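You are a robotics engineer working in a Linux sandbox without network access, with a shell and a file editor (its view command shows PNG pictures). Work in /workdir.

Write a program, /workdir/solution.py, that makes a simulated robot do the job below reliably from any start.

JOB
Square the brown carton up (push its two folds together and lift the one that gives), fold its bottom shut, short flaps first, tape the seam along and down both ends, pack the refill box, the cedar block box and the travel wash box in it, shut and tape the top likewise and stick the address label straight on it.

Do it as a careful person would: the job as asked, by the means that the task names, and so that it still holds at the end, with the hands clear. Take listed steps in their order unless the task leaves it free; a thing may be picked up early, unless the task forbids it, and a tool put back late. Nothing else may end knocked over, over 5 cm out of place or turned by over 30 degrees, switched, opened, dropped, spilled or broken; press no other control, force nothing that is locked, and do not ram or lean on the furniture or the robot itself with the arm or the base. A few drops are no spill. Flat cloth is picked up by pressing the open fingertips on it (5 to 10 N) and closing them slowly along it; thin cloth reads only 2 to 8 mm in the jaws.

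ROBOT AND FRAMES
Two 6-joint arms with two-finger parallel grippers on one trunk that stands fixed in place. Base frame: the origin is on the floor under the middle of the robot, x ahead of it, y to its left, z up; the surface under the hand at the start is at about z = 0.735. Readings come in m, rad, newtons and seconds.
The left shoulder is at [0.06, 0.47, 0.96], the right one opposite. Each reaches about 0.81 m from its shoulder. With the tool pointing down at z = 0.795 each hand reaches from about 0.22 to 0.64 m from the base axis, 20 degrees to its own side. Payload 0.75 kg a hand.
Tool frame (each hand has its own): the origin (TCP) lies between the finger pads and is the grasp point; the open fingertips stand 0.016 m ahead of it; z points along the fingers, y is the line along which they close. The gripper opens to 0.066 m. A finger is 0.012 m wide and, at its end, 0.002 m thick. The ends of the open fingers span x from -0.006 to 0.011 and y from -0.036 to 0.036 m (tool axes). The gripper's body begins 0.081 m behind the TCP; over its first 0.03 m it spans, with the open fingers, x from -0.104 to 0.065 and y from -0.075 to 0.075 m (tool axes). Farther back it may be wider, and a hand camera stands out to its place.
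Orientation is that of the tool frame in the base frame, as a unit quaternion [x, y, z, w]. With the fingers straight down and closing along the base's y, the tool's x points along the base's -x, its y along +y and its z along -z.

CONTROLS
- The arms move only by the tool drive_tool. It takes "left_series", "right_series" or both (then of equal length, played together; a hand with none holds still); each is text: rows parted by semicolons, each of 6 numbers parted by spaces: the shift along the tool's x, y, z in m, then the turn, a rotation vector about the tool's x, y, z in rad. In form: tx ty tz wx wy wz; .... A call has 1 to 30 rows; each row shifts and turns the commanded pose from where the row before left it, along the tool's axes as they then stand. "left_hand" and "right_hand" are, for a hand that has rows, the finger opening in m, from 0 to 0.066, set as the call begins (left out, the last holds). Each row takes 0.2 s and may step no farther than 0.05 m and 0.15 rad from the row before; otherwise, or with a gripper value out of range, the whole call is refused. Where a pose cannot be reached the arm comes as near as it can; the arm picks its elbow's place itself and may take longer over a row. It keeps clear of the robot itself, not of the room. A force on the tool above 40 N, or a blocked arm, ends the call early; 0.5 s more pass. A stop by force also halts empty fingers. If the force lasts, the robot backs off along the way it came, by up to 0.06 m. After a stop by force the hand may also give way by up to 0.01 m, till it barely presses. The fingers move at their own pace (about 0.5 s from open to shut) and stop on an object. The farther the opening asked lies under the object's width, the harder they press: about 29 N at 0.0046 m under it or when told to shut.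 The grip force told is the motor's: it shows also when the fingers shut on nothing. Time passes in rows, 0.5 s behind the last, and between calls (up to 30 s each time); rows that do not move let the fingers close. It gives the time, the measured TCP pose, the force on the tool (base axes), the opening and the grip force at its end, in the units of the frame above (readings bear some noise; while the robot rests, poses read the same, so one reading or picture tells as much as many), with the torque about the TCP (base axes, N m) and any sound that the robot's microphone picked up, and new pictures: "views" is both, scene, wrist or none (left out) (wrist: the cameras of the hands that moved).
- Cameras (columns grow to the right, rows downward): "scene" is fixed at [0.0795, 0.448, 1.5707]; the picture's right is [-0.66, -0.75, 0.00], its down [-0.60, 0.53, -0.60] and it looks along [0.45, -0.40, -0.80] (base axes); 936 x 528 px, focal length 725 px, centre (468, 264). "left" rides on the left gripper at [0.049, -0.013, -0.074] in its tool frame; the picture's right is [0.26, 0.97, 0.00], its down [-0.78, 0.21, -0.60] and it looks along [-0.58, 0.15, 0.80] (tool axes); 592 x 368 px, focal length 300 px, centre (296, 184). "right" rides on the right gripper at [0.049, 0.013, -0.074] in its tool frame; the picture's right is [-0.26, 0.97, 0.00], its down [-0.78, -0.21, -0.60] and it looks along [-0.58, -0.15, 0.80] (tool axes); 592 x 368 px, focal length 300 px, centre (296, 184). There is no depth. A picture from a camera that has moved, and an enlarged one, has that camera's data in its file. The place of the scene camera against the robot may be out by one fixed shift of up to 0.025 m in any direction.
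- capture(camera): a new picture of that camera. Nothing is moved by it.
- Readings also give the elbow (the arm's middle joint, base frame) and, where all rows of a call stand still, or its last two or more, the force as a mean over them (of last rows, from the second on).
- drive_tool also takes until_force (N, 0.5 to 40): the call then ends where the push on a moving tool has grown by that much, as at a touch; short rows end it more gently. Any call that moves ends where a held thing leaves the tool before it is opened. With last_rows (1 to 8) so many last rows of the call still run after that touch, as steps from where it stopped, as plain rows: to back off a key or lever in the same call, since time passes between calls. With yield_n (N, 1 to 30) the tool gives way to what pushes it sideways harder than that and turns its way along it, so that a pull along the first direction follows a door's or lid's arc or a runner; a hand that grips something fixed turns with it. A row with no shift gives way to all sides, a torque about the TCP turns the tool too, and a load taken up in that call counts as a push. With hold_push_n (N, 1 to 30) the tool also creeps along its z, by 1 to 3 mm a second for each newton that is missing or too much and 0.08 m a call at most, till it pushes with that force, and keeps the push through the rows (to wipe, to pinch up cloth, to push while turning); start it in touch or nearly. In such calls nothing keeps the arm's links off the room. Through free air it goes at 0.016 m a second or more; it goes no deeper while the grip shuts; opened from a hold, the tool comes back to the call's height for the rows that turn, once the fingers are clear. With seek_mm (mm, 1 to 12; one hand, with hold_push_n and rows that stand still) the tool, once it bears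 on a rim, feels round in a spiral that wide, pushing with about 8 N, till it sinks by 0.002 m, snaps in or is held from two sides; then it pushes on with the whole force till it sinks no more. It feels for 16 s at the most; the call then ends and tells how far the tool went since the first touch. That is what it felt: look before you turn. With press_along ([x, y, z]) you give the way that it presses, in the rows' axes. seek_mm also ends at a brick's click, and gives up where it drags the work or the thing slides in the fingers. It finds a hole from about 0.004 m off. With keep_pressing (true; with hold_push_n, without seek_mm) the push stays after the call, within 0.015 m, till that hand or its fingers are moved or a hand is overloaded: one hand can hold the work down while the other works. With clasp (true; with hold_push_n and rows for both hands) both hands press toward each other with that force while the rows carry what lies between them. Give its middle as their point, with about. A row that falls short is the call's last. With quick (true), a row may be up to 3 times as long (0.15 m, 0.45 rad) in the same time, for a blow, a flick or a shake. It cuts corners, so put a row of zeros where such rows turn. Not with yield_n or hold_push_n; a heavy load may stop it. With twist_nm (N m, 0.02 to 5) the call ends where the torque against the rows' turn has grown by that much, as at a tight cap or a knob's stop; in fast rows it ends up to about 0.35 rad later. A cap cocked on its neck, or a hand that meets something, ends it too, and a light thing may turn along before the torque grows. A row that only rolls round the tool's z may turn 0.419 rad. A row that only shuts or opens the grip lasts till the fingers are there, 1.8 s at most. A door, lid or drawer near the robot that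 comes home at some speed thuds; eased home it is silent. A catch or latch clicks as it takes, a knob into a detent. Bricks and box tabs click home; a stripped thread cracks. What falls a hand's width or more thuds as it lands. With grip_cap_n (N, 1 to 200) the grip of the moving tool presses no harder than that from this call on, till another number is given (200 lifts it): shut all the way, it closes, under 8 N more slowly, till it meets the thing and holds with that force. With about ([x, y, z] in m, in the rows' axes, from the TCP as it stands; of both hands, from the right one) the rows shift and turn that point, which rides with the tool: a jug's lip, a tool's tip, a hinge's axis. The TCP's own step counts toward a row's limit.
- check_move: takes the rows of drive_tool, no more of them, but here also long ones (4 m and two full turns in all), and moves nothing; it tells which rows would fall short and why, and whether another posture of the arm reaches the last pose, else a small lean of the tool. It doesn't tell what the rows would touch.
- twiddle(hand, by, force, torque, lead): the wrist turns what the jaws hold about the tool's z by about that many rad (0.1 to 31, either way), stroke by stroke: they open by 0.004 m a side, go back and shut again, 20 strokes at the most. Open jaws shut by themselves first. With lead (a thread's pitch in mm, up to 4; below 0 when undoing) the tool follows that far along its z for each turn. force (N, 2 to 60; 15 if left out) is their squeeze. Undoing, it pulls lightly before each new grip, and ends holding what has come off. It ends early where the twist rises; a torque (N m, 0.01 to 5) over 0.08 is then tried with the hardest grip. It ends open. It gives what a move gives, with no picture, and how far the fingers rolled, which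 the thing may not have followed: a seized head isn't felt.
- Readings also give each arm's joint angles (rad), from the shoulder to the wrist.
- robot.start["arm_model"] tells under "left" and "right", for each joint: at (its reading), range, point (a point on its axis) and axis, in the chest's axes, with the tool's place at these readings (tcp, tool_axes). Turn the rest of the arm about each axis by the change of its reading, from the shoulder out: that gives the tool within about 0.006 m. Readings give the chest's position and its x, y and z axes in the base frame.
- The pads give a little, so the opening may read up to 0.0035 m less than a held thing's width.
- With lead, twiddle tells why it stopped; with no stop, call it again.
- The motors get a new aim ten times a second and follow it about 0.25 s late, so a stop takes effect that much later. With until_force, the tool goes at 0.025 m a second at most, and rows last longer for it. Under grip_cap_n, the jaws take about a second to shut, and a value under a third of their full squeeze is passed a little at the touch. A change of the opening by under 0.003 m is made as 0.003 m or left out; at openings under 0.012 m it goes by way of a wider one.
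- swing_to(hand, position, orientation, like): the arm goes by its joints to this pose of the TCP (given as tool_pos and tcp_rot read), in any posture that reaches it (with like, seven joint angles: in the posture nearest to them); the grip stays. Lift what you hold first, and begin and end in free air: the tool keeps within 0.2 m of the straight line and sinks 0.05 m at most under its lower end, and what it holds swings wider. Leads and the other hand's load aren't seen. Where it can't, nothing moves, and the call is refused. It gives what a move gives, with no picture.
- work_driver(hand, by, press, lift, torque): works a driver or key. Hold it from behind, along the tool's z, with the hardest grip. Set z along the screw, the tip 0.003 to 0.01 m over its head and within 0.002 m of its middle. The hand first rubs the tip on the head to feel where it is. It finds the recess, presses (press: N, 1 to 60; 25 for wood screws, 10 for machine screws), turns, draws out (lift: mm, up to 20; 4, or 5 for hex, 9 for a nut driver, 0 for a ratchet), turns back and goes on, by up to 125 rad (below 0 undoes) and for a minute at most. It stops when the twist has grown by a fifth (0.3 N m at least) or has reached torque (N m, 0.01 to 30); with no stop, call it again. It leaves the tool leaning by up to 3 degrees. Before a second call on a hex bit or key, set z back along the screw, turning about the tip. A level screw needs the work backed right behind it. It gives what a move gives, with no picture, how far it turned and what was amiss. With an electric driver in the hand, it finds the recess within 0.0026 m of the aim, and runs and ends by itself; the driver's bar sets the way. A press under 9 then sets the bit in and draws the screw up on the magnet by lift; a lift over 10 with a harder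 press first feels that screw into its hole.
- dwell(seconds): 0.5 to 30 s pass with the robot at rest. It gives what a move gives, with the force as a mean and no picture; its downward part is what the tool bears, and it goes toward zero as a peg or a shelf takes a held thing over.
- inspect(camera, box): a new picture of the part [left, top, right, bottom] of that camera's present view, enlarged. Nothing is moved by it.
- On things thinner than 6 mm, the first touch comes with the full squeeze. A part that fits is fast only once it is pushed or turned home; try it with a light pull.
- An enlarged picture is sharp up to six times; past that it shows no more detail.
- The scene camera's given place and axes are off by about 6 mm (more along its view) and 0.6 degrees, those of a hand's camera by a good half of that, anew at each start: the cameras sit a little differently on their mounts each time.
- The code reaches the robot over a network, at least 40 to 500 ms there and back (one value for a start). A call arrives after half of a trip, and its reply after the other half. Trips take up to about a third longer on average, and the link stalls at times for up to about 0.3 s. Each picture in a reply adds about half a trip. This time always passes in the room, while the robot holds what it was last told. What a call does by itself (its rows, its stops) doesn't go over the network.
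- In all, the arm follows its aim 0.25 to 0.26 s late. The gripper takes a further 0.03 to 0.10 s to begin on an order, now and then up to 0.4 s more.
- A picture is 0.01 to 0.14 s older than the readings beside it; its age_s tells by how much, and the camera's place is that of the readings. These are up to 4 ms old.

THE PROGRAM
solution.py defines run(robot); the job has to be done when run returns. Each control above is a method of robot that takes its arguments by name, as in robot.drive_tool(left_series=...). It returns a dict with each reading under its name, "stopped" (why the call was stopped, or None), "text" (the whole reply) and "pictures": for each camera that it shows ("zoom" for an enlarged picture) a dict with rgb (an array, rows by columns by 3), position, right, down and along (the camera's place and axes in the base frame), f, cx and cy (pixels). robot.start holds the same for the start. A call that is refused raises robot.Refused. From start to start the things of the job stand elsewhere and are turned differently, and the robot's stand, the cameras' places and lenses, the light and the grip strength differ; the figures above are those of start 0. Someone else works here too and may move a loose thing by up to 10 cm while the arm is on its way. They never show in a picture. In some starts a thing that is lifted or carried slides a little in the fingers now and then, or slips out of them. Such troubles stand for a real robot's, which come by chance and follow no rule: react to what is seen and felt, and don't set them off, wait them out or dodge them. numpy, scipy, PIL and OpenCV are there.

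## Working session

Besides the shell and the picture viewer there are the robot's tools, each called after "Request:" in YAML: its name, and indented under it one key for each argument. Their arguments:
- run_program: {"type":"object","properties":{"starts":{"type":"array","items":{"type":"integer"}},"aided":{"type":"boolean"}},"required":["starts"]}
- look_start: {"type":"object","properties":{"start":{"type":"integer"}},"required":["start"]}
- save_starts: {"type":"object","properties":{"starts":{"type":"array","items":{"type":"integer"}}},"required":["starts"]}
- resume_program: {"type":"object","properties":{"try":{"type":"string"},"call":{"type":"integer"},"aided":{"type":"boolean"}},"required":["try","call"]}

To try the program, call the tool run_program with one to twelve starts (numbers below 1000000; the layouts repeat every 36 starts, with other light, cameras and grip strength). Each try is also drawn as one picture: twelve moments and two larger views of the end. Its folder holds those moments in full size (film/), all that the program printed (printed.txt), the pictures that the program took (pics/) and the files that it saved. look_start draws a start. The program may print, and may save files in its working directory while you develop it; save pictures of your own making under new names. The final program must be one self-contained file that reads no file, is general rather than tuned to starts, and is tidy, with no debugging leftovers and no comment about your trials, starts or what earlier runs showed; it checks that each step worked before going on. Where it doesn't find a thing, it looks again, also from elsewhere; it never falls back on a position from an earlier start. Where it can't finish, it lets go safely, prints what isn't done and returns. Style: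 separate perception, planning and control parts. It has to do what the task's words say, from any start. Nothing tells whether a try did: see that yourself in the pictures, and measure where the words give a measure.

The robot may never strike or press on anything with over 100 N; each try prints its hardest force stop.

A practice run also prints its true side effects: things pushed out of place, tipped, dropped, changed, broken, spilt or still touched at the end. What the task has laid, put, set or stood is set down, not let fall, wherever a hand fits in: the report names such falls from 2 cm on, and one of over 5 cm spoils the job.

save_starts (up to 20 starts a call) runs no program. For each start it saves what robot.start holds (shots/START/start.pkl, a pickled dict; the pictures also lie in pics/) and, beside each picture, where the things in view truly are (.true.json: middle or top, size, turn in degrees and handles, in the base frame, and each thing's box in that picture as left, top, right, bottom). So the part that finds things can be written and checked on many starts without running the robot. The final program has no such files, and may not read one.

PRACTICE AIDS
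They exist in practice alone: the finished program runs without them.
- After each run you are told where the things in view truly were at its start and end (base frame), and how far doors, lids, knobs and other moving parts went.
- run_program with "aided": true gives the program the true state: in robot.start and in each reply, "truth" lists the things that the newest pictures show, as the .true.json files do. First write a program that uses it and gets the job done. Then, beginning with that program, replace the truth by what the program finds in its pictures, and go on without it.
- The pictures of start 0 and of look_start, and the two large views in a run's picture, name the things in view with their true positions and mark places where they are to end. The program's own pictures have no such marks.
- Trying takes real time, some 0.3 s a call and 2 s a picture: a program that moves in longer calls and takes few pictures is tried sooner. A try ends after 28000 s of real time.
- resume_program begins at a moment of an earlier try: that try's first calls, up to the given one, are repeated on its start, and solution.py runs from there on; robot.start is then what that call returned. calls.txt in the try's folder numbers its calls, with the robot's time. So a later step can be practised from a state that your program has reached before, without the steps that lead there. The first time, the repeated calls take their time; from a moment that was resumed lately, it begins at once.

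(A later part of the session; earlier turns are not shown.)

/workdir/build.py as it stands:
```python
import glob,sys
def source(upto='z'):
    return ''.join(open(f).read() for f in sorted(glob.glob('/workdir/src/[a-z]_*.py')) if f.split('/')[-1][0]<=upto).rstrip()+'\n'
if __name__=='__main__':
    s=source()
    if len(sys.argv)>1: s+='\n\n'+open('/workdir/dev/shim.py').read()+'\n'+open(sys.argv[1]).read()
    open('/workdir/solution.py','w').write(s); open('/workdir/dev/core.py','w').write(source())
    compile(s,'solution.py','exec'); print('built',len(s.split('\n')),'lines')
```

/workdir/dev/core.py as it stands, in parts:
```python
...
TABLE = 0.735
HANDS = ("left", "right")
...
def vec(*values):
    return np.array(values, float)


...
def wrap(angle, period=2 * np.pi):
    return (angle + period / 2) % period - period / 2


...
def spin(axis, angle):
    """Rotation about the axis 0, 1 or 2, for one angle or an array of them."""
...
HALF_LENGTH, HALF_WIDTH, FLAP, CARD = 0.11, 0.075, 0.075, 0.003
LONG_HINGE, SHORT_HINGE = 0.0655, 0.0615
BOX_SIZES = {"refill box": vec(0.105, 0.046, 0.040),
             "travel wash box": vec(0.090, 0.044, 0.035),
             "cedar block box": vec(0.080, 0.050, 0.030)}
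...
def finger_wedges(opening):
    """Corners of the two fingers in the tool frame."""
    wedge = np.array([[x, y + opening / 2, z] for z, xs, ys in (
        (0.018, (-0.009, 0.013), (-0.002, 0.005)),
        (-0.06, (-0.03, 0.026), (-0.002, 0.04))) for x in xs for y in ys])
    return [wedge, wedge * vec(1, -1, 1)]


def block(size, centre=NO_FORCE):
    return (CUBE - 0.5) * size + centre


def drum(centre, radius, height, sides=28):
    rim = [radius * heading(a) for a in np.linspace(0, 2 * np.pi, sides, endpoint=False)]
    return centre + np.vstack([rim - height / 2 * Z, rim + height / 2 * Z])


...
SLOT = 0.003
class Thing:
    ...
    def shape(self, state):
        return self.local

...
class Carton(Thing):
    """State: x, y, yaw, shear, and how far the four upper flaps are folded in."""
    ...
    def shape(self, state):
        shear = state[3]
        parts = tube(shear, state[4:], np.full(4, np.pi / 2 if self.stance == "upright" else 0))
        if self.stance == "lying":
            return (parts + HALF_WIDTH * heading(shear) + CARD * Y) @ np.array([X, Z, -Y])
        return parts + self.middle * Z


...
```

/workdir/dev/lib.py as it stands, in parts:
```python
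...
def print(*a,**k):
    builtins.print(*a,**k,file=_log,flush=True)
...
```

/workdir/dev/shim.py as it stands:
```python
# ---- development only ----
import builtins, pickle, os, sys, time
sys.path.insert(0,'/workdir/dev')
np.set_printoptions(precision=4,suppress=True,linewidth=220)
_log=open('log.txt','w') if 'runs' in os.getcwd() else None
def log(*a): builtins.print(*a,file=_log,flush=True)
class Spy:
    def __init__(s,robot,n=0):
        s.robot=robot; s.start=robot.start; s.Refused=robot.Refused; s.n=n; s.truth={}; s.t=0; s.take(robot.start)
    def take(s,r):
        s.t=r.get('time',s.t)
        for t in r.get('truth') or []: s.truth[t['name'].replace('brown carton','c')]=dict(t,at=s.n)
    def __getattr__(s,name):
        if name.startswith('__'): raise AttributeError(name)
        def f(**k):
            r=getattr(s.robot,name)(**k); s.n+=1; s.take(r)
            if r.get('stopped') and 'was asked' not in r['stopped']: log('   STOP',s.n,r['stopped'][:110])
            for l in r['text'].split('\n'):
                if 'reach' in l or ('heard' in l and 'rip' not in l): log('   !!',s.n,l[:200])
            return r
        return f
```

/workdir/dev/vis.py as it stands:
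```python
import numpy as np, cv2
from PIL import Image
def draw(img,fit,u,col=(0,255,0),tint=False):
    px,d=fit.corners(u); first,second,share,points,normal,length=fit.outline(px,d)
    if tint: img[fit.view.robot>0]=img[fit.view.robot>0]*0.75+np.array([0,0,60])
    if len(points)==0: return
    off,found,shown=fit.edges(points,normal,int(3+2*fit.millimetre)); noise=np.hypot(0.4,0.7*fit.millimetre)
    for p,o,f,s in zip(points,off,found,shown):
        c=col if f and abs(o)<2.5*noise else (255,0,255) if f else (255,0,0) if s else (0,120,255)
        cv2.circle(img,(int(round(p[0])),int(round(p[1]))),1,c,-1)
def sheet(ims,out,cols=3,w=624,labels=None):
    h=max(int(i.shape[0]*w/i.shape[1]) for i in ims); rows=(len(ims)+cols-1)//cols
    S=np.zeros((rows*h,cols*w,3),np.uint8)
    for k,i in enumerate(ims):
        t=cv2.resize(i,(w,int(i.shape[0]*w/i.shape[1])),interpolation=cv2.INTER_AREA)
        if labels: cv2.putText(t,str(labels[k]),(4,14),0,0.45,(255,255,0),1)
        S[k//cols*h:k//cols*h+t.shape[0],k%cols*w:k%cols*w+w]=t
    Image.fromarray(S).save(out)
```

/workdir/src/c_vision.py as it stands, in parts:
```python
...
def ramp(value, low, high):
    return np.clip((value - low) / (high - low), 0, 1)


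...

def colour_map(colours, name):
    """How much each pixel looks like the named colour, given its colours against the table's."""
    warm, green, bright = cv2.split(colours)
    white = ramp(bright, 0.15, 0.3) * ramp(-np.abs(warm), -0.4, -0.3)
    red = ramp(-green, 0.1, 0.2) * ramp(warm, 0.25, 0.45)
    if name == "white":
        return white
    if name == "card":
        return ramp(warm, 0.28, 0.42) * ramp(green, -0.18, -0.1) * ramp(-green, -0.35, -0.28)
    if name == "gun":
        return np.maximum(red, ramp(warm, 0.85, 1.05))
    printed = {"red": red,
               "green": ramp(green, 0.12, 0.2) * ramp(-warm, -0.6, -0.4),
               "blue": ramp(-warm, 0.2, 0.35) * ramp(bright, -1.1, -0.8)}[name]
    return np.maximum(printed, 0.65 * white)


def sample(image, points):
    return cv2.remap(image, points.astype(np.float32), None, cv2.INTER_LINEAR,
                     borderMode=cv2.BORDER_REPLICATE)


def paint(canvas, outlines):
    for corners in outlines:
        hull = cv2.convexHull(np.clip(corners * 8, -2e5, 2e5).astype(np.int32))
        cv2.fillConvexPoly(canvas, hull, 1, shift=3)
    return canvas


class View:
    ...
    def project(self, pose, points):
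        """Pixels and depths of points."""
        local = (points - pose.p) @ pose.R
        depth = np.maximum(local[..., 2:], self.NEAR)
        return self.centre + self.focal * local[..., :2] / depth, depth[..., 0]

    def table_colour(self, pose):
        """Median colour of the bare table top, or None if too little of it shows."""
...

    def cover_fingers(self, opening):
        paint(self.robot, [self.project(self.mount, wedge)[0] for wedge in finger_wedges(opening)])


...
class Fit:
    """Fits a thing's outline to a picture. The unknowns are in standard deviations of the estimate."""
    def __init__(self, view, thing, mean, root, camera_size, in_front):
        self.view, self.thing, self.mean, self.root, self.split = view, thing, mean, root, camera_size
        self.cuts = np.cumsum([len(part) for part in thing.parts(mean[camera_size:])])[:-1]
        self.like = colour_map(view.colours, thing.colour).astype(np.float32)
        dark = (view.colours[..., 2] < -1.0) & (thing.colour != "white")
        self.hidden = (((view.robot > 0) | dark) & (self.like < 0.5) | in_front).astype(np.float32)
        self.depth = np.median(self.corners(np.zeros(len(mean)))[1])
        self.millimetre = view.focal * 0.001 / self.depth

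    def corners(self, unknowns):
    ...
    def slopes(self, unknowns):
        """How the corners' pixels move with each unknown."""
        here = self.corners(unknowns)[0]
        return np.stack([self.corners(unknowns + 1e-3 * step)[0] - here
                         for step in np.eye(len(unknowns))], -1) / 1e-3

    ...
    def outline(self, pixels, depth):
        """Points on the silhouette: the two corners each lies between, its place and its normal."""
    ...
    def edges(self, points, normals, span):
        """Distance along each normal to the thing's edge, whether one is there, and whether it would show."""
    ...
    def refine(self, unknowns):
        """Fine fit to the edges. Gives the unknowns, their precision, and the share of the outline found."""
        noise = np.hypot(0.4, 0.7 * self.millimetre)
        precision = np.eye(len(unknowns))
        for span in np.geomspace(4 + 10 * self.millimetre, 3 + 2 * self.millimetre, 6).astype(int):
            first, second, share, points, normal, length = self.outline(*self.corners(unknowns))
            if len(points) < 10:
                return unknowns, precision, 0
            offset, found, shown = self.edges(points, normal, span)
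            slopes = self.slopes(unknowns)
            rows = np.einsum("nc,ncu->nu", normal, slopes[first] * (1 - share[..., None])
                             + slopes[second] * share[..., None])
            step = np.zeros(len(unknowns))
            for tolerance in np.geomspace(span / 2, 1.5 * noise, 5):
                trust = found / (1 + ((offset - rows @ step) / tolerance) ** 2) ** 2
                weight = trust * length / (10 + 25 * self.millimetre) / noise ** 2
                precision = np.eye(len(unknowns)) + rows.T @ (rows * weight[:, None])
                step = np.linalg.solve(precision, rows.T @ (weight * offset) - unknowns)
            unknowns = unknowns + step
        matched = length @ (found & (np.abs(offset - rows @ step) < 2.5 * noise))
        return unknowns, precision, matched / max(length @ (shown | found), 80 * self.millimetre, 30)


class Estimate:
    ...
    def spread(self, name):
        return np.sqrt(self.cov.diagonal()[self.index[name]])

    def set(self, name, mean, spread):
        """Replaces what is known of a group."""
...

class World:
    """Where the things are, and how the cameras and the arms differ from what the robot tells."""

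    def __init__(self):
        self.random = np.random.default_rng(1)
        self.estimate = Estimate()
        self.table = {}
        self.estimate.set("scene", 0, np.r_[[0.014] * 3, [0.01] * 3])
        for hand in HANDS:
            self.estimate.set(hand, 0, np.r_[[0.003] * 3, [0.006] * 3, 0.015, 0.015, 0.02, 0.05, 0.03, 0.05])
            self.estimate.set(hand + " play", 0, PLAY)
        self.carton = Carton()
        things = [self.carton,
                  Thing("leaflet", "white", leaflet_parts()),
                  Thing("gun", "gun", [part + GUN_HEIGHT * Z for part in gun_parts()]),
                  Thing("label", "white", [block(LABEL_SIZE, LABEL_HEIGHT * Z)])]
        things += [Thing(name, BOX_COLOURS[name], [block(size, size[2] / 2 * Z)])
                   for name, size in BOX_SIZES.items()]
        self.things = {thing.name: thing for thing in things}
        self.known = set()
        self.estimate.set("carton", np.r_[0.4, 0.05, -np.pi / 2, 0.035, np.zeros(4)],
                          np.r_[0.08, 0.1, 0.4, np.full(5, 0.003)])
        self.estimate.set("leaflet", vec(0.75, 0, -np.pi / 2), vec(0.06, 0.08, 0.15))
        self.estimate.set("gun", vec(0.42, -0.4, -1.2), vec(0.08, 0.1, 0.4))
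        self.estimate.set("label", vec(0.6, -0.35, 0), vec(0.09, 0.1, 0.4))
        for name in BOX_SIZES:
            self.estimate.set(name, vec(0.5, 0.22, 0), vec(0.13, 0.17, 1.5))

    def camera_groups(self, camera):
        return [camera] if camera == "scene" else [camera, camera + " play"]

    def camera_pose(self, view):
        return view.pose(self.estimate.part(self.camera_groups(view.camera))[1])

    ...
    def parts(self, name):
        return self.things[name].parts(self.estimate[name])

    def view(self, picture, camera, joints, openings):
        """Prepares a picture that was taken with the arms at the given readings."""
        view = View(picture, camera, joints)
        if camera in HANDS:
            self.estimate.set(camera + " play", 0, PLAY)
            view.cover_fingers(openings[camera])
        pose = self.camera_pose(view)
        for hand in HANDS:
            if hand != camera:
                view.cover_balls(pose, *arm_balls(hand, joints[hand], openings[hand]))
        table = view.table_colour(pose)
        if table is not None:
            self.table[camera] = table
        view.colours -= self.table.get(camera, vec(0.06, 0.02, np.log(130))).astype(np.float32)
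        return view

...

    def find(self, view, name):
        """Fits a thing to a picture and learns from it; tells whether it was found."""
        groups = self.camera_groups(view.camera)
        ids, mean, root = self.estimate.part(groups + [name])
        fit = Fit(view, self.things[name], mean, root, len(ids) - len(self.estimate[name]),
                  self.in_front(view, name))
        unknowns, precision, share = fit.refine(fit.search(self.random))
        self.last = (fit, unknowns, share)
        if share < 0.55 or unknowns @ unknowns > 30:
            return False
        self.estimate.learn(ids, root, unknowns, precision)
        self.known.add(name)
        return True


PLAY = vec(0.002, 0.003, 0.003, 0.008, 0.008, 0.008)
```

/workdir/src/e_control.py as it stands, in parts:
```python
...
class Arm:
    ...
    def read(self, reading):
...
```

```bash
cd /workdir/src && python3 - <<'E'
s=open('c_vision.py').read()
old=s[s.index('def colour_map'):s.index('def sample')]
new='''def colour_map(colours, name):
    """How much each pixel looks like the named colour, given its colours against the table's."""
    warm, green, bright = cv2.split(colours)
    if name == "white":
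        return ramp(bright, 0.15, 0.3) * ramp(-np.abs(warm), -0.4, -0.3)
    if name == "card":
        return ramp(warm, 0.28, 0.42) * ramp(green, -0.18, -0.1) * ramp(-green, -0.35, -0.28)
    if name == "green":
        return ramp(green, 0.1, 0.18) * ramp(2 * green - warm, 0.05, 0.2) * ramp(bright, -1.6, -1.3)
    if name == "blue":
        return ramp(-warm, 0.2, 0.35) * np.maximum(ramp(bright, -0.8, -0.5), ramp(-warm, 0.55, 0.7))
    red = ramp(-green, 0.1, 0.2) * ramp(warm, 0.25, 0.45) * ramp(bright, -1.9, -1.6)
    return red if name == "red" else np.maximum(red, ramp(warm, 0.85, 1.05))


'''
s=s.replace(old,new)
s=s.replace('''        self.like = colour_map(view.colours, thing.colour).astype(np.float32)
        dark = (view.colours[..., 2] < -1.0) & (thing.colour != "white")
        self.hidden = (((view.robot > 0) | dark) & (self.like < 0.5) | in_front).astype(np.float32)
        self.depth = np.median(self.corners(np.zeros(len(mean)))[1])
        self.millimetre = view.focal * 0.001 / self.depth
''','''        self.millimetre = view.focal * 0.001 / np.median(self.corners(np.zeros(len(mean)))[1])
        self.like = colour_map(view.colours, thing.colour)
        if thing.name in BOX_SIZES:
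            size = 2 * int(12 * self.millimetre) + 3
            beside = cv2.dilate(cv2.blur(self.like, (3, 3)), np.ones((size, size), np.uint8))
            self.like = np.maximum(self.like, beside * colour_map(view.colours, "white"))
        dark = (view.colours[..., 2] < -1.0) & (thing.colour != "white")
        self.hidden = (((view.robot > 0) | dark) & (self.like < 0.5) | in_front).astype(np.float32)
''')
s=s.replace('''        table = view.table_colour(pose)
''','''        view.cover_solid(pose, block(vec(0.5, 1.4, 0.05), vec(-0.08, 0, 0.795)))
        table = view.table_colour(pose)
''')
s=s.replace('''    def cover_fingers(self, opening):
        paint(self.robot, [self.project(self.mount, wedge)[0] for wedge in finger_wedges(opening)])
''','''    def cover_solid(self, pose, corners):
        """Marks what a convex solid hides; the part of it behind the camera is cut off."""
        depth = (corners - pose.p) @ pose.R[:, 2] - self.NEAR
        cuts = [a + (b - a) * da / (da - db) for a, da in zip(corners, depth) if da > 0
                for b, db in zip(corners, depth) if db <= 0]
        if depth.max() > 0:
            paint(self.robot, [self.project(pose, np.vstack([corners[depth > 0], *cuts]))[0]])
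''')
s=s.replace('''            view.cover_fingers(openings[camera])
''','''            for wedge in finger_wedges(openings[camera]):
                view.cover_solid(view.mount, wedge)
''')
s=s.replace('''        view.colours -= self''','''        view.colours = view.colours - self''')
s=s.replace('''    def find(self, view, name):''','''    def discover(self, view, name):
        """Looks for a thing wherever it may lie, starting from the patches of its colour."""
        thing, (x_range, y_range, yaw, yaw_spread) = self.things[name], REGIONS[name]
        pose, state = self.camera_pose(view), self.estimate[name].copy()
        taken = np.zeros(view.size, np.uint8)
        for other in self.known - {name}:
            paint(taken, [view.project(pose, part)[0] for part in self.parts(other)])
        mask = (colour_map(view.colours, thing.colour) > 0.5) & (cv2.dilate(taken, np.ones((7, 7))) == 0)
        rows, columns = np.nonzero(cv2.morphologyEx(mask.astype(np.uint8), cv2.MORPH_OPEN, np.ones((2, 2))))
        rays = np.c_[(np.c_[columns, rows] - view.centre) / view.focal, np.ones(len(rows))] @ pose.R.T
        rays = rays[rays[:, 2] < -0.1]
        corners = np.vstack(thing.shape(state))
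        middle, size = corners.mean(0), np.ptp(corners, axis=0).max()
        points = pose.p + rays * ((TABLE + middle[2] - pose.p[2]) / rays[:, 2:])
        points = points[(points[:, 0] > x_range[0]) & (points[:, 0] < x_range[1])
                        & (points[:, 1] > y_range[0]) & (points[:, 1] < y_range[1])]
        saved = self.estimate.mean.copy(), self.estimate.cov.copy()
        for _ in range(3):
            if len(points) < 30:
                break
            some = points[::len(points) // 400 + 1]
            seed = some[np.argmax((np.linalg.norm(some - some[:, None], axis=-1) < 0.45 * size).sum(1))]
            near = np.linalg.norm(points - seed, axis=1) < 0.6 * size
            state[:3] = np.r_[(points[near].mean(0) - spin(2, yaw) @ middle)[:2], yaw]
            self.estimate.set(name, state, np.r_[[0.01 + 0.15 * size] * 2, yaw_spread, self.estimate.spread(name)[3:]])
            if self.find(view, name):
                return True
            self.estimate.mean, self.estimate.cov = saved[0].copy(), saved[1].copy()
            points = points[~near]
        return False

    def find(self, view, name):''')
old=s[s.index('        self.estimate.set("carton", np.r_'):s.index('    def camera_groups')]
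s=s.replace(old,'''        for name, (x_range, y_range, yaw, yaw_spread) in REGIONS.items():
            self.estimate.set(name, vec(np.mean(x_range), np.mean(y_range), yaw), vec(0.2, 0.2, yaw_spread))

''')
s=s.replace('''        self.known = set()
''','''        self.known = set()
        self.estimate.set("carton", np.r_[0.4, 0, 0, 0.035, np.zeros(4)], np.full(8, 0.003))
''')
s=s.replace('''        for name, (x_range, y_range, yaw, yaw_spread) in REGIONS.items():
            self.estimate.set(name, vec(np.mean(x_range), np.mean(y_range), yaw), vec(0.2, 0.2, yaw_spread))
''','''        for thing in things[1:]:
            self.estimate.set(thing.name, 0, np.ones(3))
''')
s=s.replace('''class World:''','''# Where each thing is looked for: ranges of x and y, and the yaw with its spread.
REGIONS = {"carton": ((0.1, 0.7), (-0.4, 0.35), -np.pi / 2, 0.4),
           "leaflet": ((0.6, 0.95), (-0.3, 0.3), -np.pi / 2, 0.15),
           "gun": ((0.2, 0.7), (-0.7, -0.15), -1.2, 0.4),
           "label": ((0.35, 0.8), (-0.6, -0.12), 0, 0.45),
           **{name: ((0.2, 0.8), (-0.2, 0.6), 0, 1.0) for name in BOX_SIZES}}


class World:''')
open('c_vision.py','w').write(s)
E
cat > /workdir/tmp/tv2.py <<'E'
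import sys,pickle,time; sys.path[:0]=['/workdir','/workdir/dev']
import build; exec(build.source('c'))
from vis import *
np.set_printoptions(precision=3,suppress=True,linewidth=200)
TN={'carton':'c','leaflet':'carton leaflet','gun':'red tape gun','label':'address label'}
T0=pickle.load(open('/workdir/tmp/truth0.pkl','rb'))
def load(s):
    data,T=pickle.load(open(f'/workdir/runs/077_start{s}/data.pkl','rb')); return data,T
if __name__=='__main__':
  ims=[];lab=[]
  for s in (3,12,21,30):
    data,T=load(s); w=World(); d=data[0]
    v=w.view(d['pic'],'scene',d['J'],d['O']); img=d['pic']['rgb'].copy(); res={}; o=[]
    for n in w.things:
        ok=w.discover(v,n); fit,u,sh=w.last; draw(img,fit,u,(0,255,0) if ok else (255,255,0),n=='carton'); res[n]=(ok,sh)
    for n in w.things:
        t=T.get(TN.get(n,n)); e=w.estimate[n]; ok,sh=res[n]
        d='' if t is None or not ok else f"({(e[0]-t['centre'][0])*1000:.0f},{(e[1]-t['centre'][1])*1000:.0f},{np.degrees(wrap(e[2]-np.radians(t['yaw']+90*(n=='label')),np.pi)):.0f})"
        o.append(f"{n[:3]}{'' if ok else '!'}{sh*100:.0f}{d}")
    print(s,' '.join(o)); ims.append(img); lab.append(s)
  sheet(ims,'/workdir/tmp/s1.png',2,936,lab)
E
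cd /workdir; python3 tmp/tv2.py
```

```text
3 car92(-3,-5,0) lea59(9,-4,0) gun70(1,-7,0) lab100(-1,-1,-0) ref96(-5,-1,1) tra76(-7,0,1) ced95(-5,-1,-1)
12 car68(-26,17,-1) lea!0 gun82(-21,17,1) lab100(-26,24,0) ref!100 tra!100 ced!100
21 car95(-12,13,0) lea58(-11,23,1) gun92(-8,13,0) lab100(-11,20,1) ref87(-12,15,0) tra79(-12,16,-0) ced83(-11,16,0)
30 car100(8,-6,-0) lea!8 gun87(9,-6,0) lab100(6,-3,-0) ref!100 tra!0 ced!0
```

View /workdir/tmp/s1.png

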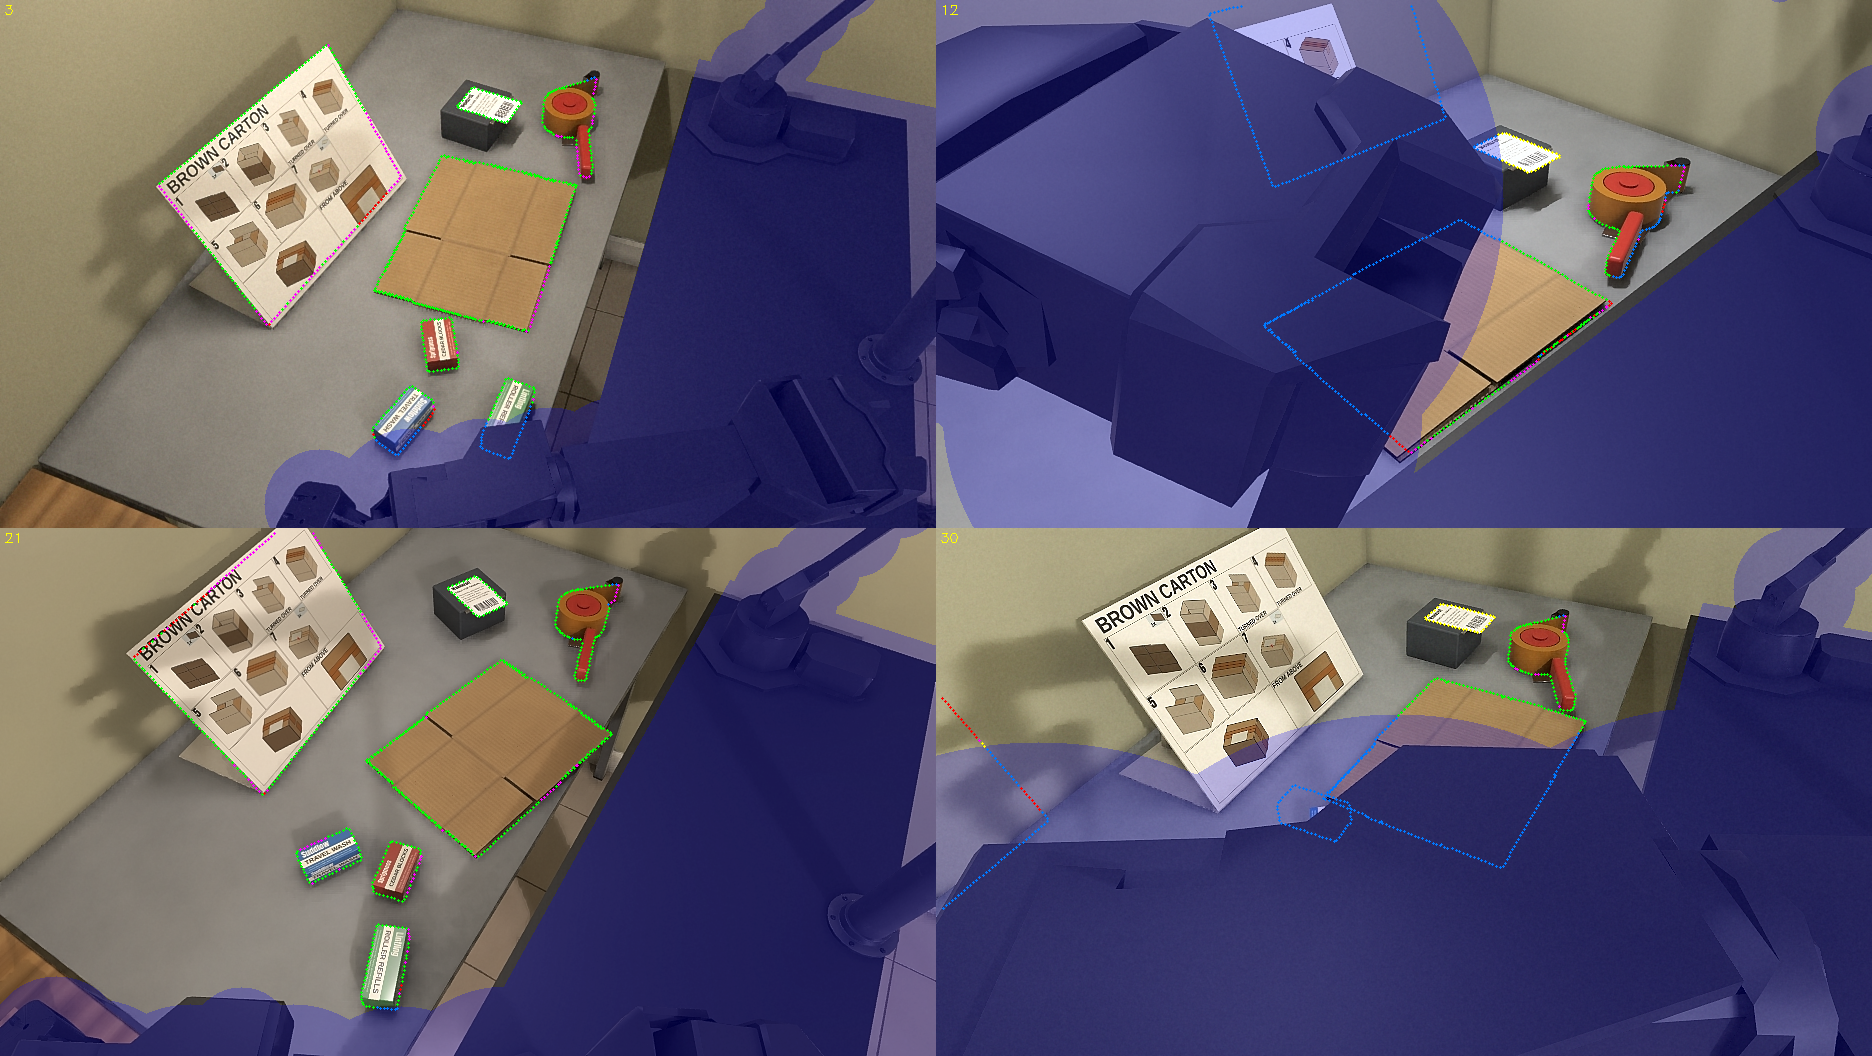

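```bash
cd /workdir; sed -i 's/ramp(-np.abs(warm), -0.4, -0.3)/ramp(-np.abs(warm), -0.48, -0.38)/' src/c_vision.py; cat > tmp/tv3.py <<'E'
exec(open('/workdir/tmp/tv2.py').read().split("if __name__")[0])
s=int(sys.argv[1]); data,T=load(s); w=World(); PLAY[:]=vec(0.01,0.01,0.01,0.025,0.025,0.025)
for n in w.things:
    t=T.get(TN.get(n,n))
    if t:
        e=w.estimate[n].copy(); e[:2]=t['centre'][:2]; e[2]=np.radians(t['yaw']+90*(n=='label')); w.estimate.set(n,e,np.r_[0.0005,0.0005,0.005,np.full(len(e)-3,0.002)]); w.known.add(n)
ims=[];lab=[];out=[]
for k,d in enumerate(data):
    v=w.view(d['pic'],d['cam'],d['J'],d['O']); img=d['pic']['rgb'].copy(); o=[]; fits=[]
    for n in w.things:
        if n not in w.known or n=='leaflet': continue
        px,dp=v.project(w.camera_pose(v),np.vstack(w.parts(n)))
        if not ((px>0).all(1)&(px<v.size[::-1]).all(1)&(dp>0.05)).any(): continue
        ok=w.find(v,n); fit,u,sh=w.last; draw(img,fit,u,(0,255,0) if ok else (255,255,0),n=='carton'); o.append(f"{n[:3]}{'' if ok else '!'}{sh*100:.0f}")
        if ok: fits.append(n)
    if d['cam']!='scene':
        h=d['cam']; print(k,h[0],' '.join(o),np.round(np.degrees(w.estimate[h][6:]+w.estimate[h+' play']),1))
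    ims.append(img); lab.append(k); out.append((w.camera_pose(v),fits,dict(w.table)))
for h in HANDS: print(h,w.estimate[h][:3]*1000,np.degrees(w.estimate[h][3:]))
pickle.dump((out,w.estimate.mean,w.estimate.index),open(f'/workdir/tmp/cal{s}.pkl','wb'))
sheet(ims[1:7]+ims[23:29],f'/workdir/tmp/s1.png',3,592,lab[1:7]+lab[23:29])
E
time python3 tmp/tv3.py 3
```

```text
1 l car91 gun89 lab100 ref!47 tra65 ced!31 [ 1.7  0.4 -0.1 -3.2 -0.5  1.4]
2 l car93 gun78 lab100 ced73 [ 2.   0.7 -0.1 -3.1 -1.3  1.3]
3 l car98 gun!0 lab!0 ced!25 [ 1.5  0.6  0.  -3.2 -0.1  0.9]
4 l car99 gun92 lab94 ced!4 [ 1.4  0.8  0.2 -3.2 -0.7  0.9]
5 l car92 gun79 lab100 ref!4 tra!51 ced!28 [ 1.7  0.3 -0.2 -3.3 -0.6  1.4]
6 l car100 gun76 ref97 tra!41 ced88 [ 1.8  0.7  0.3 -3.7 -1.3  1.2]
7 l car93 gun!0 lab!0 ced96 [ 1.6  0.2 -0.2 -3.5 -0.6  1.3]
8 l car99 gun95 lab!17 ref67 tra!0 ced76 [ 1.3  0.6  0.3 -2.7 -0.9  0.5]
9 l car92 lab77 ref!0 tra97 ced86 [ 1.   1.   0.1 -3.4 -1.1  1.1]
10 l car100 gun84 ref!0 tra!9 ced73 [ 1.5  0.4  0.5 -3.2 -1.3  0.7]
11 l car99 gun!0 lab!0 ced!0 [ 1.5  0.4  0.2 -3.4 -0.4  1. ]
12 l car97 gun!32 lab!0 ref!25 tra68 ced!36 [ 1.7  0.2  0.4 -3.2 -0.9  1. ]
13 l car95 gun!0 lab!0 ced!49 [ 1.5  0.4  0.3 -3.5 -0.6  1.1]
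14 l car96 lab!0 ref!35 tra65 ced74 [ 0.8  0.7  0.2 -2.7 -0.9  0.4]
15 l car96 gun!45 lab!0 tra90 ced67 [ 1.2  0.4  0.4 -3.  -1.   0.6]
16 l car96 gun!0 lab100 ced!54 [ 1.2  0.7  0.3 -2.9 -1.   0.7]
17 l car99 gun100 ref!0 tra!0 ced!0 [ 1.3  0.8  0.4 -3.1 -1.2  0.8]
18 l car96 gun90 lab100 ced!46 [ 1.2  0.2  0.2 -3.2 -0.5  0.8]
19 l car95 gun!0 lab98 ref!48 tra59 ced!32 [ 1.3  0.5  0.3 -3.1 -1.   0.5]
20 l car98 gun100 ref!42 tra!0 ced77 [ 1.2  0.4  0.2 -2.4 -0.8  0.3]
21 l car83 gun!0 lab!0 ced89 [ 1.8  0.   0.1 -3.2 -1.3  1.5]
22 l car90 gun!37 lab!0 ref!23 tra!0 ced97 [ 0.8  0.8  0.1 -3.1 -0.8  0.7]
23 r car99 gun61 ref!0 tra!0 ced!0 [-0.2  0.  -0.1  1.6 -2.1  2.6]
24 r car98 ref!0 tra!11 ced!0 [ 0.   0.2 -0.2  1.2 -1.9  2.9]
25 r car79 gun!0 lab58 ref!0 tra!36 ced86 [-0.2  1.3  0.8  1.4 -2.3  2.6]
26 r car97 gun!0 lab!0 tra96 ced!38 [ 0.  -0.3  0.9  0.9 -2.5  2.9]
27 r car100 gun86 lab!50 ref88 tra70 ced!45 [-0.2 -0.1  0.9  1.  -2.6  2.9]
28 r car88 gun!5 lab92 ref100 tra!0 ced!0 [-0.3 -0.2  0.6  1.2 -2.4  2.5]
29 r car99 gun!0 ref!0 tra!0 ced!0 [-0.2 -0.3  0.7  1.3 -2.   3.1]
30 r car98 gun100 lab!16 ref74 tra!0 ced63 [-0.2 -0.   0.9  1.  -2.4  3. ]
31 r car91 gun!43 lab96 ref100 tra!0 ced!0 [ 0.3 -0.2  0.5  0.9 -2.4  3.5]
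32 r car97 gun91 lab100 ref!0 ced61 [-0.4 -0.3  1.4  0.9 -2.5  2.6]
33 r car93 gun!32 ref!0 tra!0 ced!0 [-0.1 -0.3  1.   1.3 -1.9  3.4]
34 r car98 gun79 lab!0 ced87 [ 0.2 -0.1  0.5  1.  -2.3  3.6]
35 r car99 gun82 lab!0 ced67 [-0.3 -0.3  1.1  1.2 -2.5  2.8]
36 r car97 gun!12 ref66 tra66 ced67 [-0.2 -0.3  1.4  1.1 -3.   2.6]
37 r car98 gun!0 lab!49 ref70 tra67 ced86 [-0.3 -0.6  1.4  1.2 -2.4  2.9]
38 r car92 gun!0 lab!36 ref!52 tra!0 ced!0 [ 0.  -0.4  0.9  1.2 -2.5  3.3]
39 r car100 gun!0 lab!0 ced!49 [ 0.  -1.   0.9  1.2 -1.9  3.4]
40 r car86 gun!40 lab89 ref86 tra!0 ced!50 [ 0.1 -0.2  0.7  1.1 -2.4  3.2]
41 r car78 gun!10 ref!0 tra!0 ced!0 [ 0.  -0.2  1.3  1.  -2.5  3.1]
42 r car98 lab78 ref86 tra!0 ced!0 [ 0.1 -0.5  1.2  0.8 -2.6  2.9]
43 r car99 gun!0 lab100 ref90 tra59 ced66 [ 0.1 -0.8  1.6  0.8 -2.8  3. ]
44 r car93 gun61 lab!0 ced90 [ 0.3 -0.5  1.2  1.1 -2.8  3.6]
left [-3.031 -1.621  5.036] [ 0.068  0.294  0.017  1.288  0.358  0.068 -3.076 -0.57   1.014]
right [-0.309  0.107  0.313] [ 0.05  -0.066  0.051 -0.02  -0.471  1.334  1.083 -2.598  2.986]
real	0m47.806s
user	0m47.742s
sys	0m0.163s
```

View /workdir/tmp/s1.png

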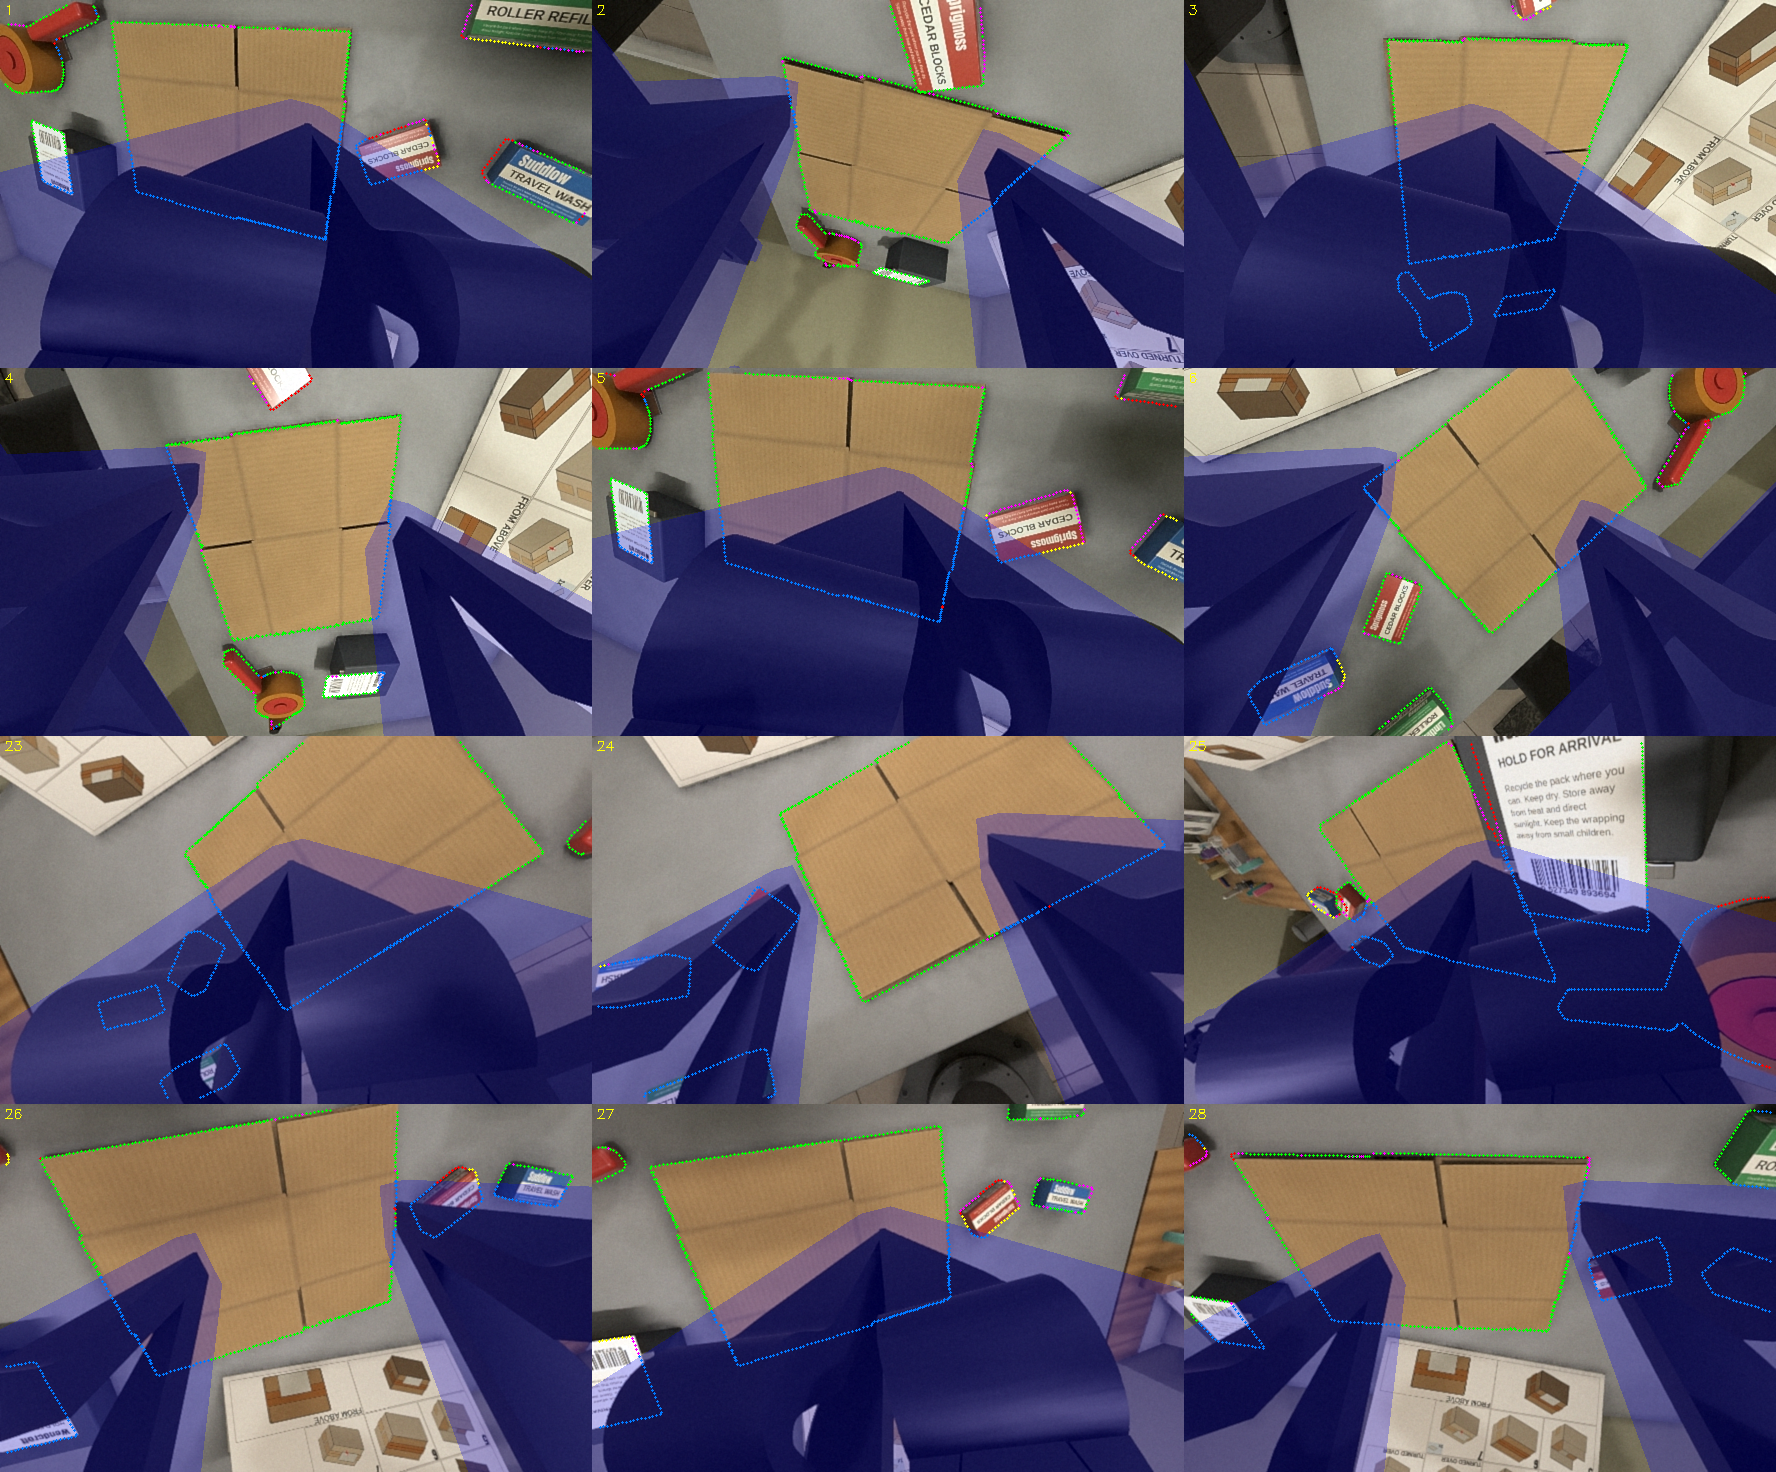

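```bash
cd /workdir; (for s in 12 21; do python3 tmp/tv3.py $s | tail -2; done) > tmp/o1 & python3 tmp/tv3.py 30 | tail -2; wait; cat tmp/o1
cat > tmp/ba.py <<'E'
exec(open('/workdir/tmp/tv2.py').read().split("if __name__")[0])
import os
G=globals()
def carton_shape(p):
    G.update(HALF_LENGTH=p[0],HALF_WIDTH=p[1],FLAP=p[2],CARD=p[3],LONG_HINGE=0.0655,SHORT_HINGE=p[4],SLOT=0.003)
    parts=Carton().shape(np.r_[0,0,0,p[5],np.zeros(4)]); return parts+p[6]*X+p[7]*Z
def gun_shape(p):
    c=vec(p[4],p[5],0); s=p[6:9]; r=p[9]
    handle=[block(s-vec(0,r,r)*2,c),block(s-vec(r,0,r)*2,c),block(s-vec(r,r,0)*2,c)]
    strip=[[x,y,z] for x,y in ((p[10],0.031),(p[11],-0.055)) for z in (-p[3]/2,p[3]/2)]
    return [drum(vec(p[0],p[1],0),p[2],p[3])+p[12]*Z,np.vstack(handle)+p[13]*Z,np.array(strip)+p[12]*Z]
SH={'carton':(carton_shape,vec(.11,.075,.075,.003,.0615,.035,0,0)),
    'gun':(gun_shape,vec(.0335,.0085,.054,.048,-.0935,-.017,.1205,.023,.034,.005,.082,.129,.029,.029)),
    'label':(lambda p:[block(vec(p[0],p[1],0),p[2]*Z)],vec(.114,.076,.075)),
    'leaflet':(lambda p:[np.array([[x,y,z] for x in (-p[0],p[0]) for y,z in ((p[1],0),(p[2],p[3]))])],vec(.21,-.0965,.0375,.265))}
for n,sz in BOX_SIZES.items(): SH[n]=(lambda p:[block(p[:3],(p[3]+p[2]/2)*Z)],np.r_[sz,0])
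class PT(Thing):
    def shape(s,st): return SH[s.name][0](st[3:])
x=[];sig=[];idx={}
def add(k,m,s): idx[k]=len(x)+np.arange(len(m)); x.extend(m); sig.extend(np.broadcast_to(s,len(m)))
for n in SH: add(n,SH[n][1],0.01 if n=='leaflet' else 0.003)
pics=[]; W=World()
for s in (3,12,21,30):
    data,T=load(s); out,_,_=pickle.load(open(f'tmp/cal{s}.pkl','rb')); names=[]
    for n in SH:
        t=T.get(TN.get(n,n))
        if t: add((s,n),np.r_[t['centre'][:2],np.radians(t['yaw']+90*(n=='label'))],[.0003,.0003,.005]); names.append(n)
    for k,(d,(pose,fits,tab)) in enumerate(zip(data,out)):
        if 'carton' not in fits: continue
        w=World(); v=w.view(d['pic'],d['cam'],d['J'],d['O']); v.joints=None; v.given=pose; add((s,k),np.zeros(6),[.02]*3+[.03]*3); pics.append((s,k,v,names,d))
x=np.array(x); x0=x.copy(); sig=np.array(sig); fits={}
for it,(sp,tol) in enumerate(((8,3),(6,2),(5,1.2),(4,0.9),(4,0.9))):
    H=np.diag(1/sig**2); g=-(x-x0)/sig**2; st={n:[] for n in SH}; Hs={}
    for s,k,v,names,d in pics:
        for n in names:
            ids=np.r_[idx[s,k],idx[s,n],idx[n]]
            if (s,k,n) not in fits:
                f=Fit(v,PT(n,W.things[n].colour,None),x[ids],np.eye(len(ids))*0.01,6,np.zeros(v.size,bool)); f.like=(f.like*255).astype(np.uint8); f.hidden=f.hidden.astype(np.uint8); fits[s,k,n]=f
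            f=fits[s,k,n]; f.mean=x[ids]; u=np.zeros(len(ids)); a,b,sh,pt,nr,ln=f.outline(*f.corners(u))
            if len(pt)<15 or f.millimetre>4: continue
            lk,hd=f.like,f.hidden; f.like=lk.astype(np.float32)/255; f.hidden=hd.astype(np.float32)
            off,fo,shown=f.edges(pt,nr,sp+(8 if n=='leaflet' and it<3 else 0)); f.like,f.hidden=lk,hd
            S=f.slopes(u)*100; rows=np.einsum('nc,ncu->nu',nr,S[a]*(1-sh[...,None])+S[b]*sh[...,None])
            noise=np.hypot(.4,.4*f.millimetre); wt=fo/(1+(off/(tol*(4 if n=='leaflet' and it<3 else 1)))**2)**2*ln/20/noise**2
            if n=='leaflet' and it<3: rows[:,:6]=0
            h=rows.T@(rows*wt[:,None]); H[np.ix_(ids,ids)]+=h; g[ids]+=rows.T@(wt*off); st[n]+=list(off[fo]); Hs[s,k]=Hs.get((s,k),0)+h[:6,:6]
    x=x+np.linalg.solve(H,g); print(it,{n[:3]:round(float(np.median(np.abs(o))),2) for n,o in st.items() if o})
for n in SH: print(n,np.round(x[idx[n]]*1000,1))
pickle.dump([(s,k,d['cam'],d['J'],d['way'],{q:z for q,z in d['pic'].items() if q!='rgb'},tuple(v.pose(x[idx[s,k]])),Hs[s,k]) for s,k,v,names,d in pics],open('tmp/ba.pkl','wb'))
E
sed -i 's/^out,w.estimate//' tmp/tv3.py; time python3 tmp/ba.py
```

```text
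left [ 2.691 -3.279  1.942] [ 0.001  0.038  0.045  1.299  0.131 -0.317 -3.302 -0.555 -1.052]
right [-1.941  2.838  0.894] [ 0.151  0.09  -0.048 -0.002 -0.618  0.773  0.014 -1.146 -0.586]
left [ 2.2   -5.582 -3.559] [-0.118  0.208  0.069 -0.183  0.338 -1.33  -0.782  2.345 -0.993]
right [-3.093  2.46   3.622] [-0.14   0.084 -0.027  1.011 -0.276  0.853 -3.076 -0.277  0.705]
left [ 1.164 -3.511 -1.429] [ 0.074  0.072  0.013  1.712  0.362 -0.39  -4.765 -0.011  2.698]
right [-0.207 -0.287 -0.036] [ 0.079  0.051  0.018 -0.837 -1.059  1.413  2.552 -0.818  0.989]
0 {'car': 0.48, 'gun': 0.71, 'lab': 1.01, 'lea': 1.23, 'ref': 0.97, 'tra': 1.24, 'ced': 0.91}
1 {'car': 0.32, 'gun': 0.31, 'lab': 0.25, 'lea': 0.86, 'ref': 0.59, 'tra': 0.63, 'ced': 0.49}
2 {'car': 0.31, 'gun': 0.27, 'lab': 0.24, 'lea': 0.77, 'ref': 0.48, 'tra': 0.51, 'ced': 0.47}
3 {'car': 0.28, 'gun': 0.23, 'lab': 0.21, 'lea': 0.69, 'ref': 0.39, 'tra': 0.44, 'ced': 0.4}
4 {'car': 0.26, 'gun': 0.21, 'lab': 0.2, 'lea': 0.19, 'ref': 0.35, 'tra': 0.42, 'ced': 0.37}
carton [109.9  75.7  75.6   0.4  62.8  49.2  -0.4   0.8]
gun [ 35.9  10.3  53.1  49.5 -88.4 -16.1 129.9  21.   32.6   3.3  84.8 127.5  27.4  27. ]
label [114.5  77.9  71.8]
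leaflet [210.7 -96.   55.7 259.5]
refill box [104.7  45.   39.3  -3.3]
travel wash box [89.5 42.9 33.3 -2.9]
cedar block box [79.6 48.8 29.  -2.9]
real	0m25.638s
user	0m23.169s
sys	0m2.482s
```

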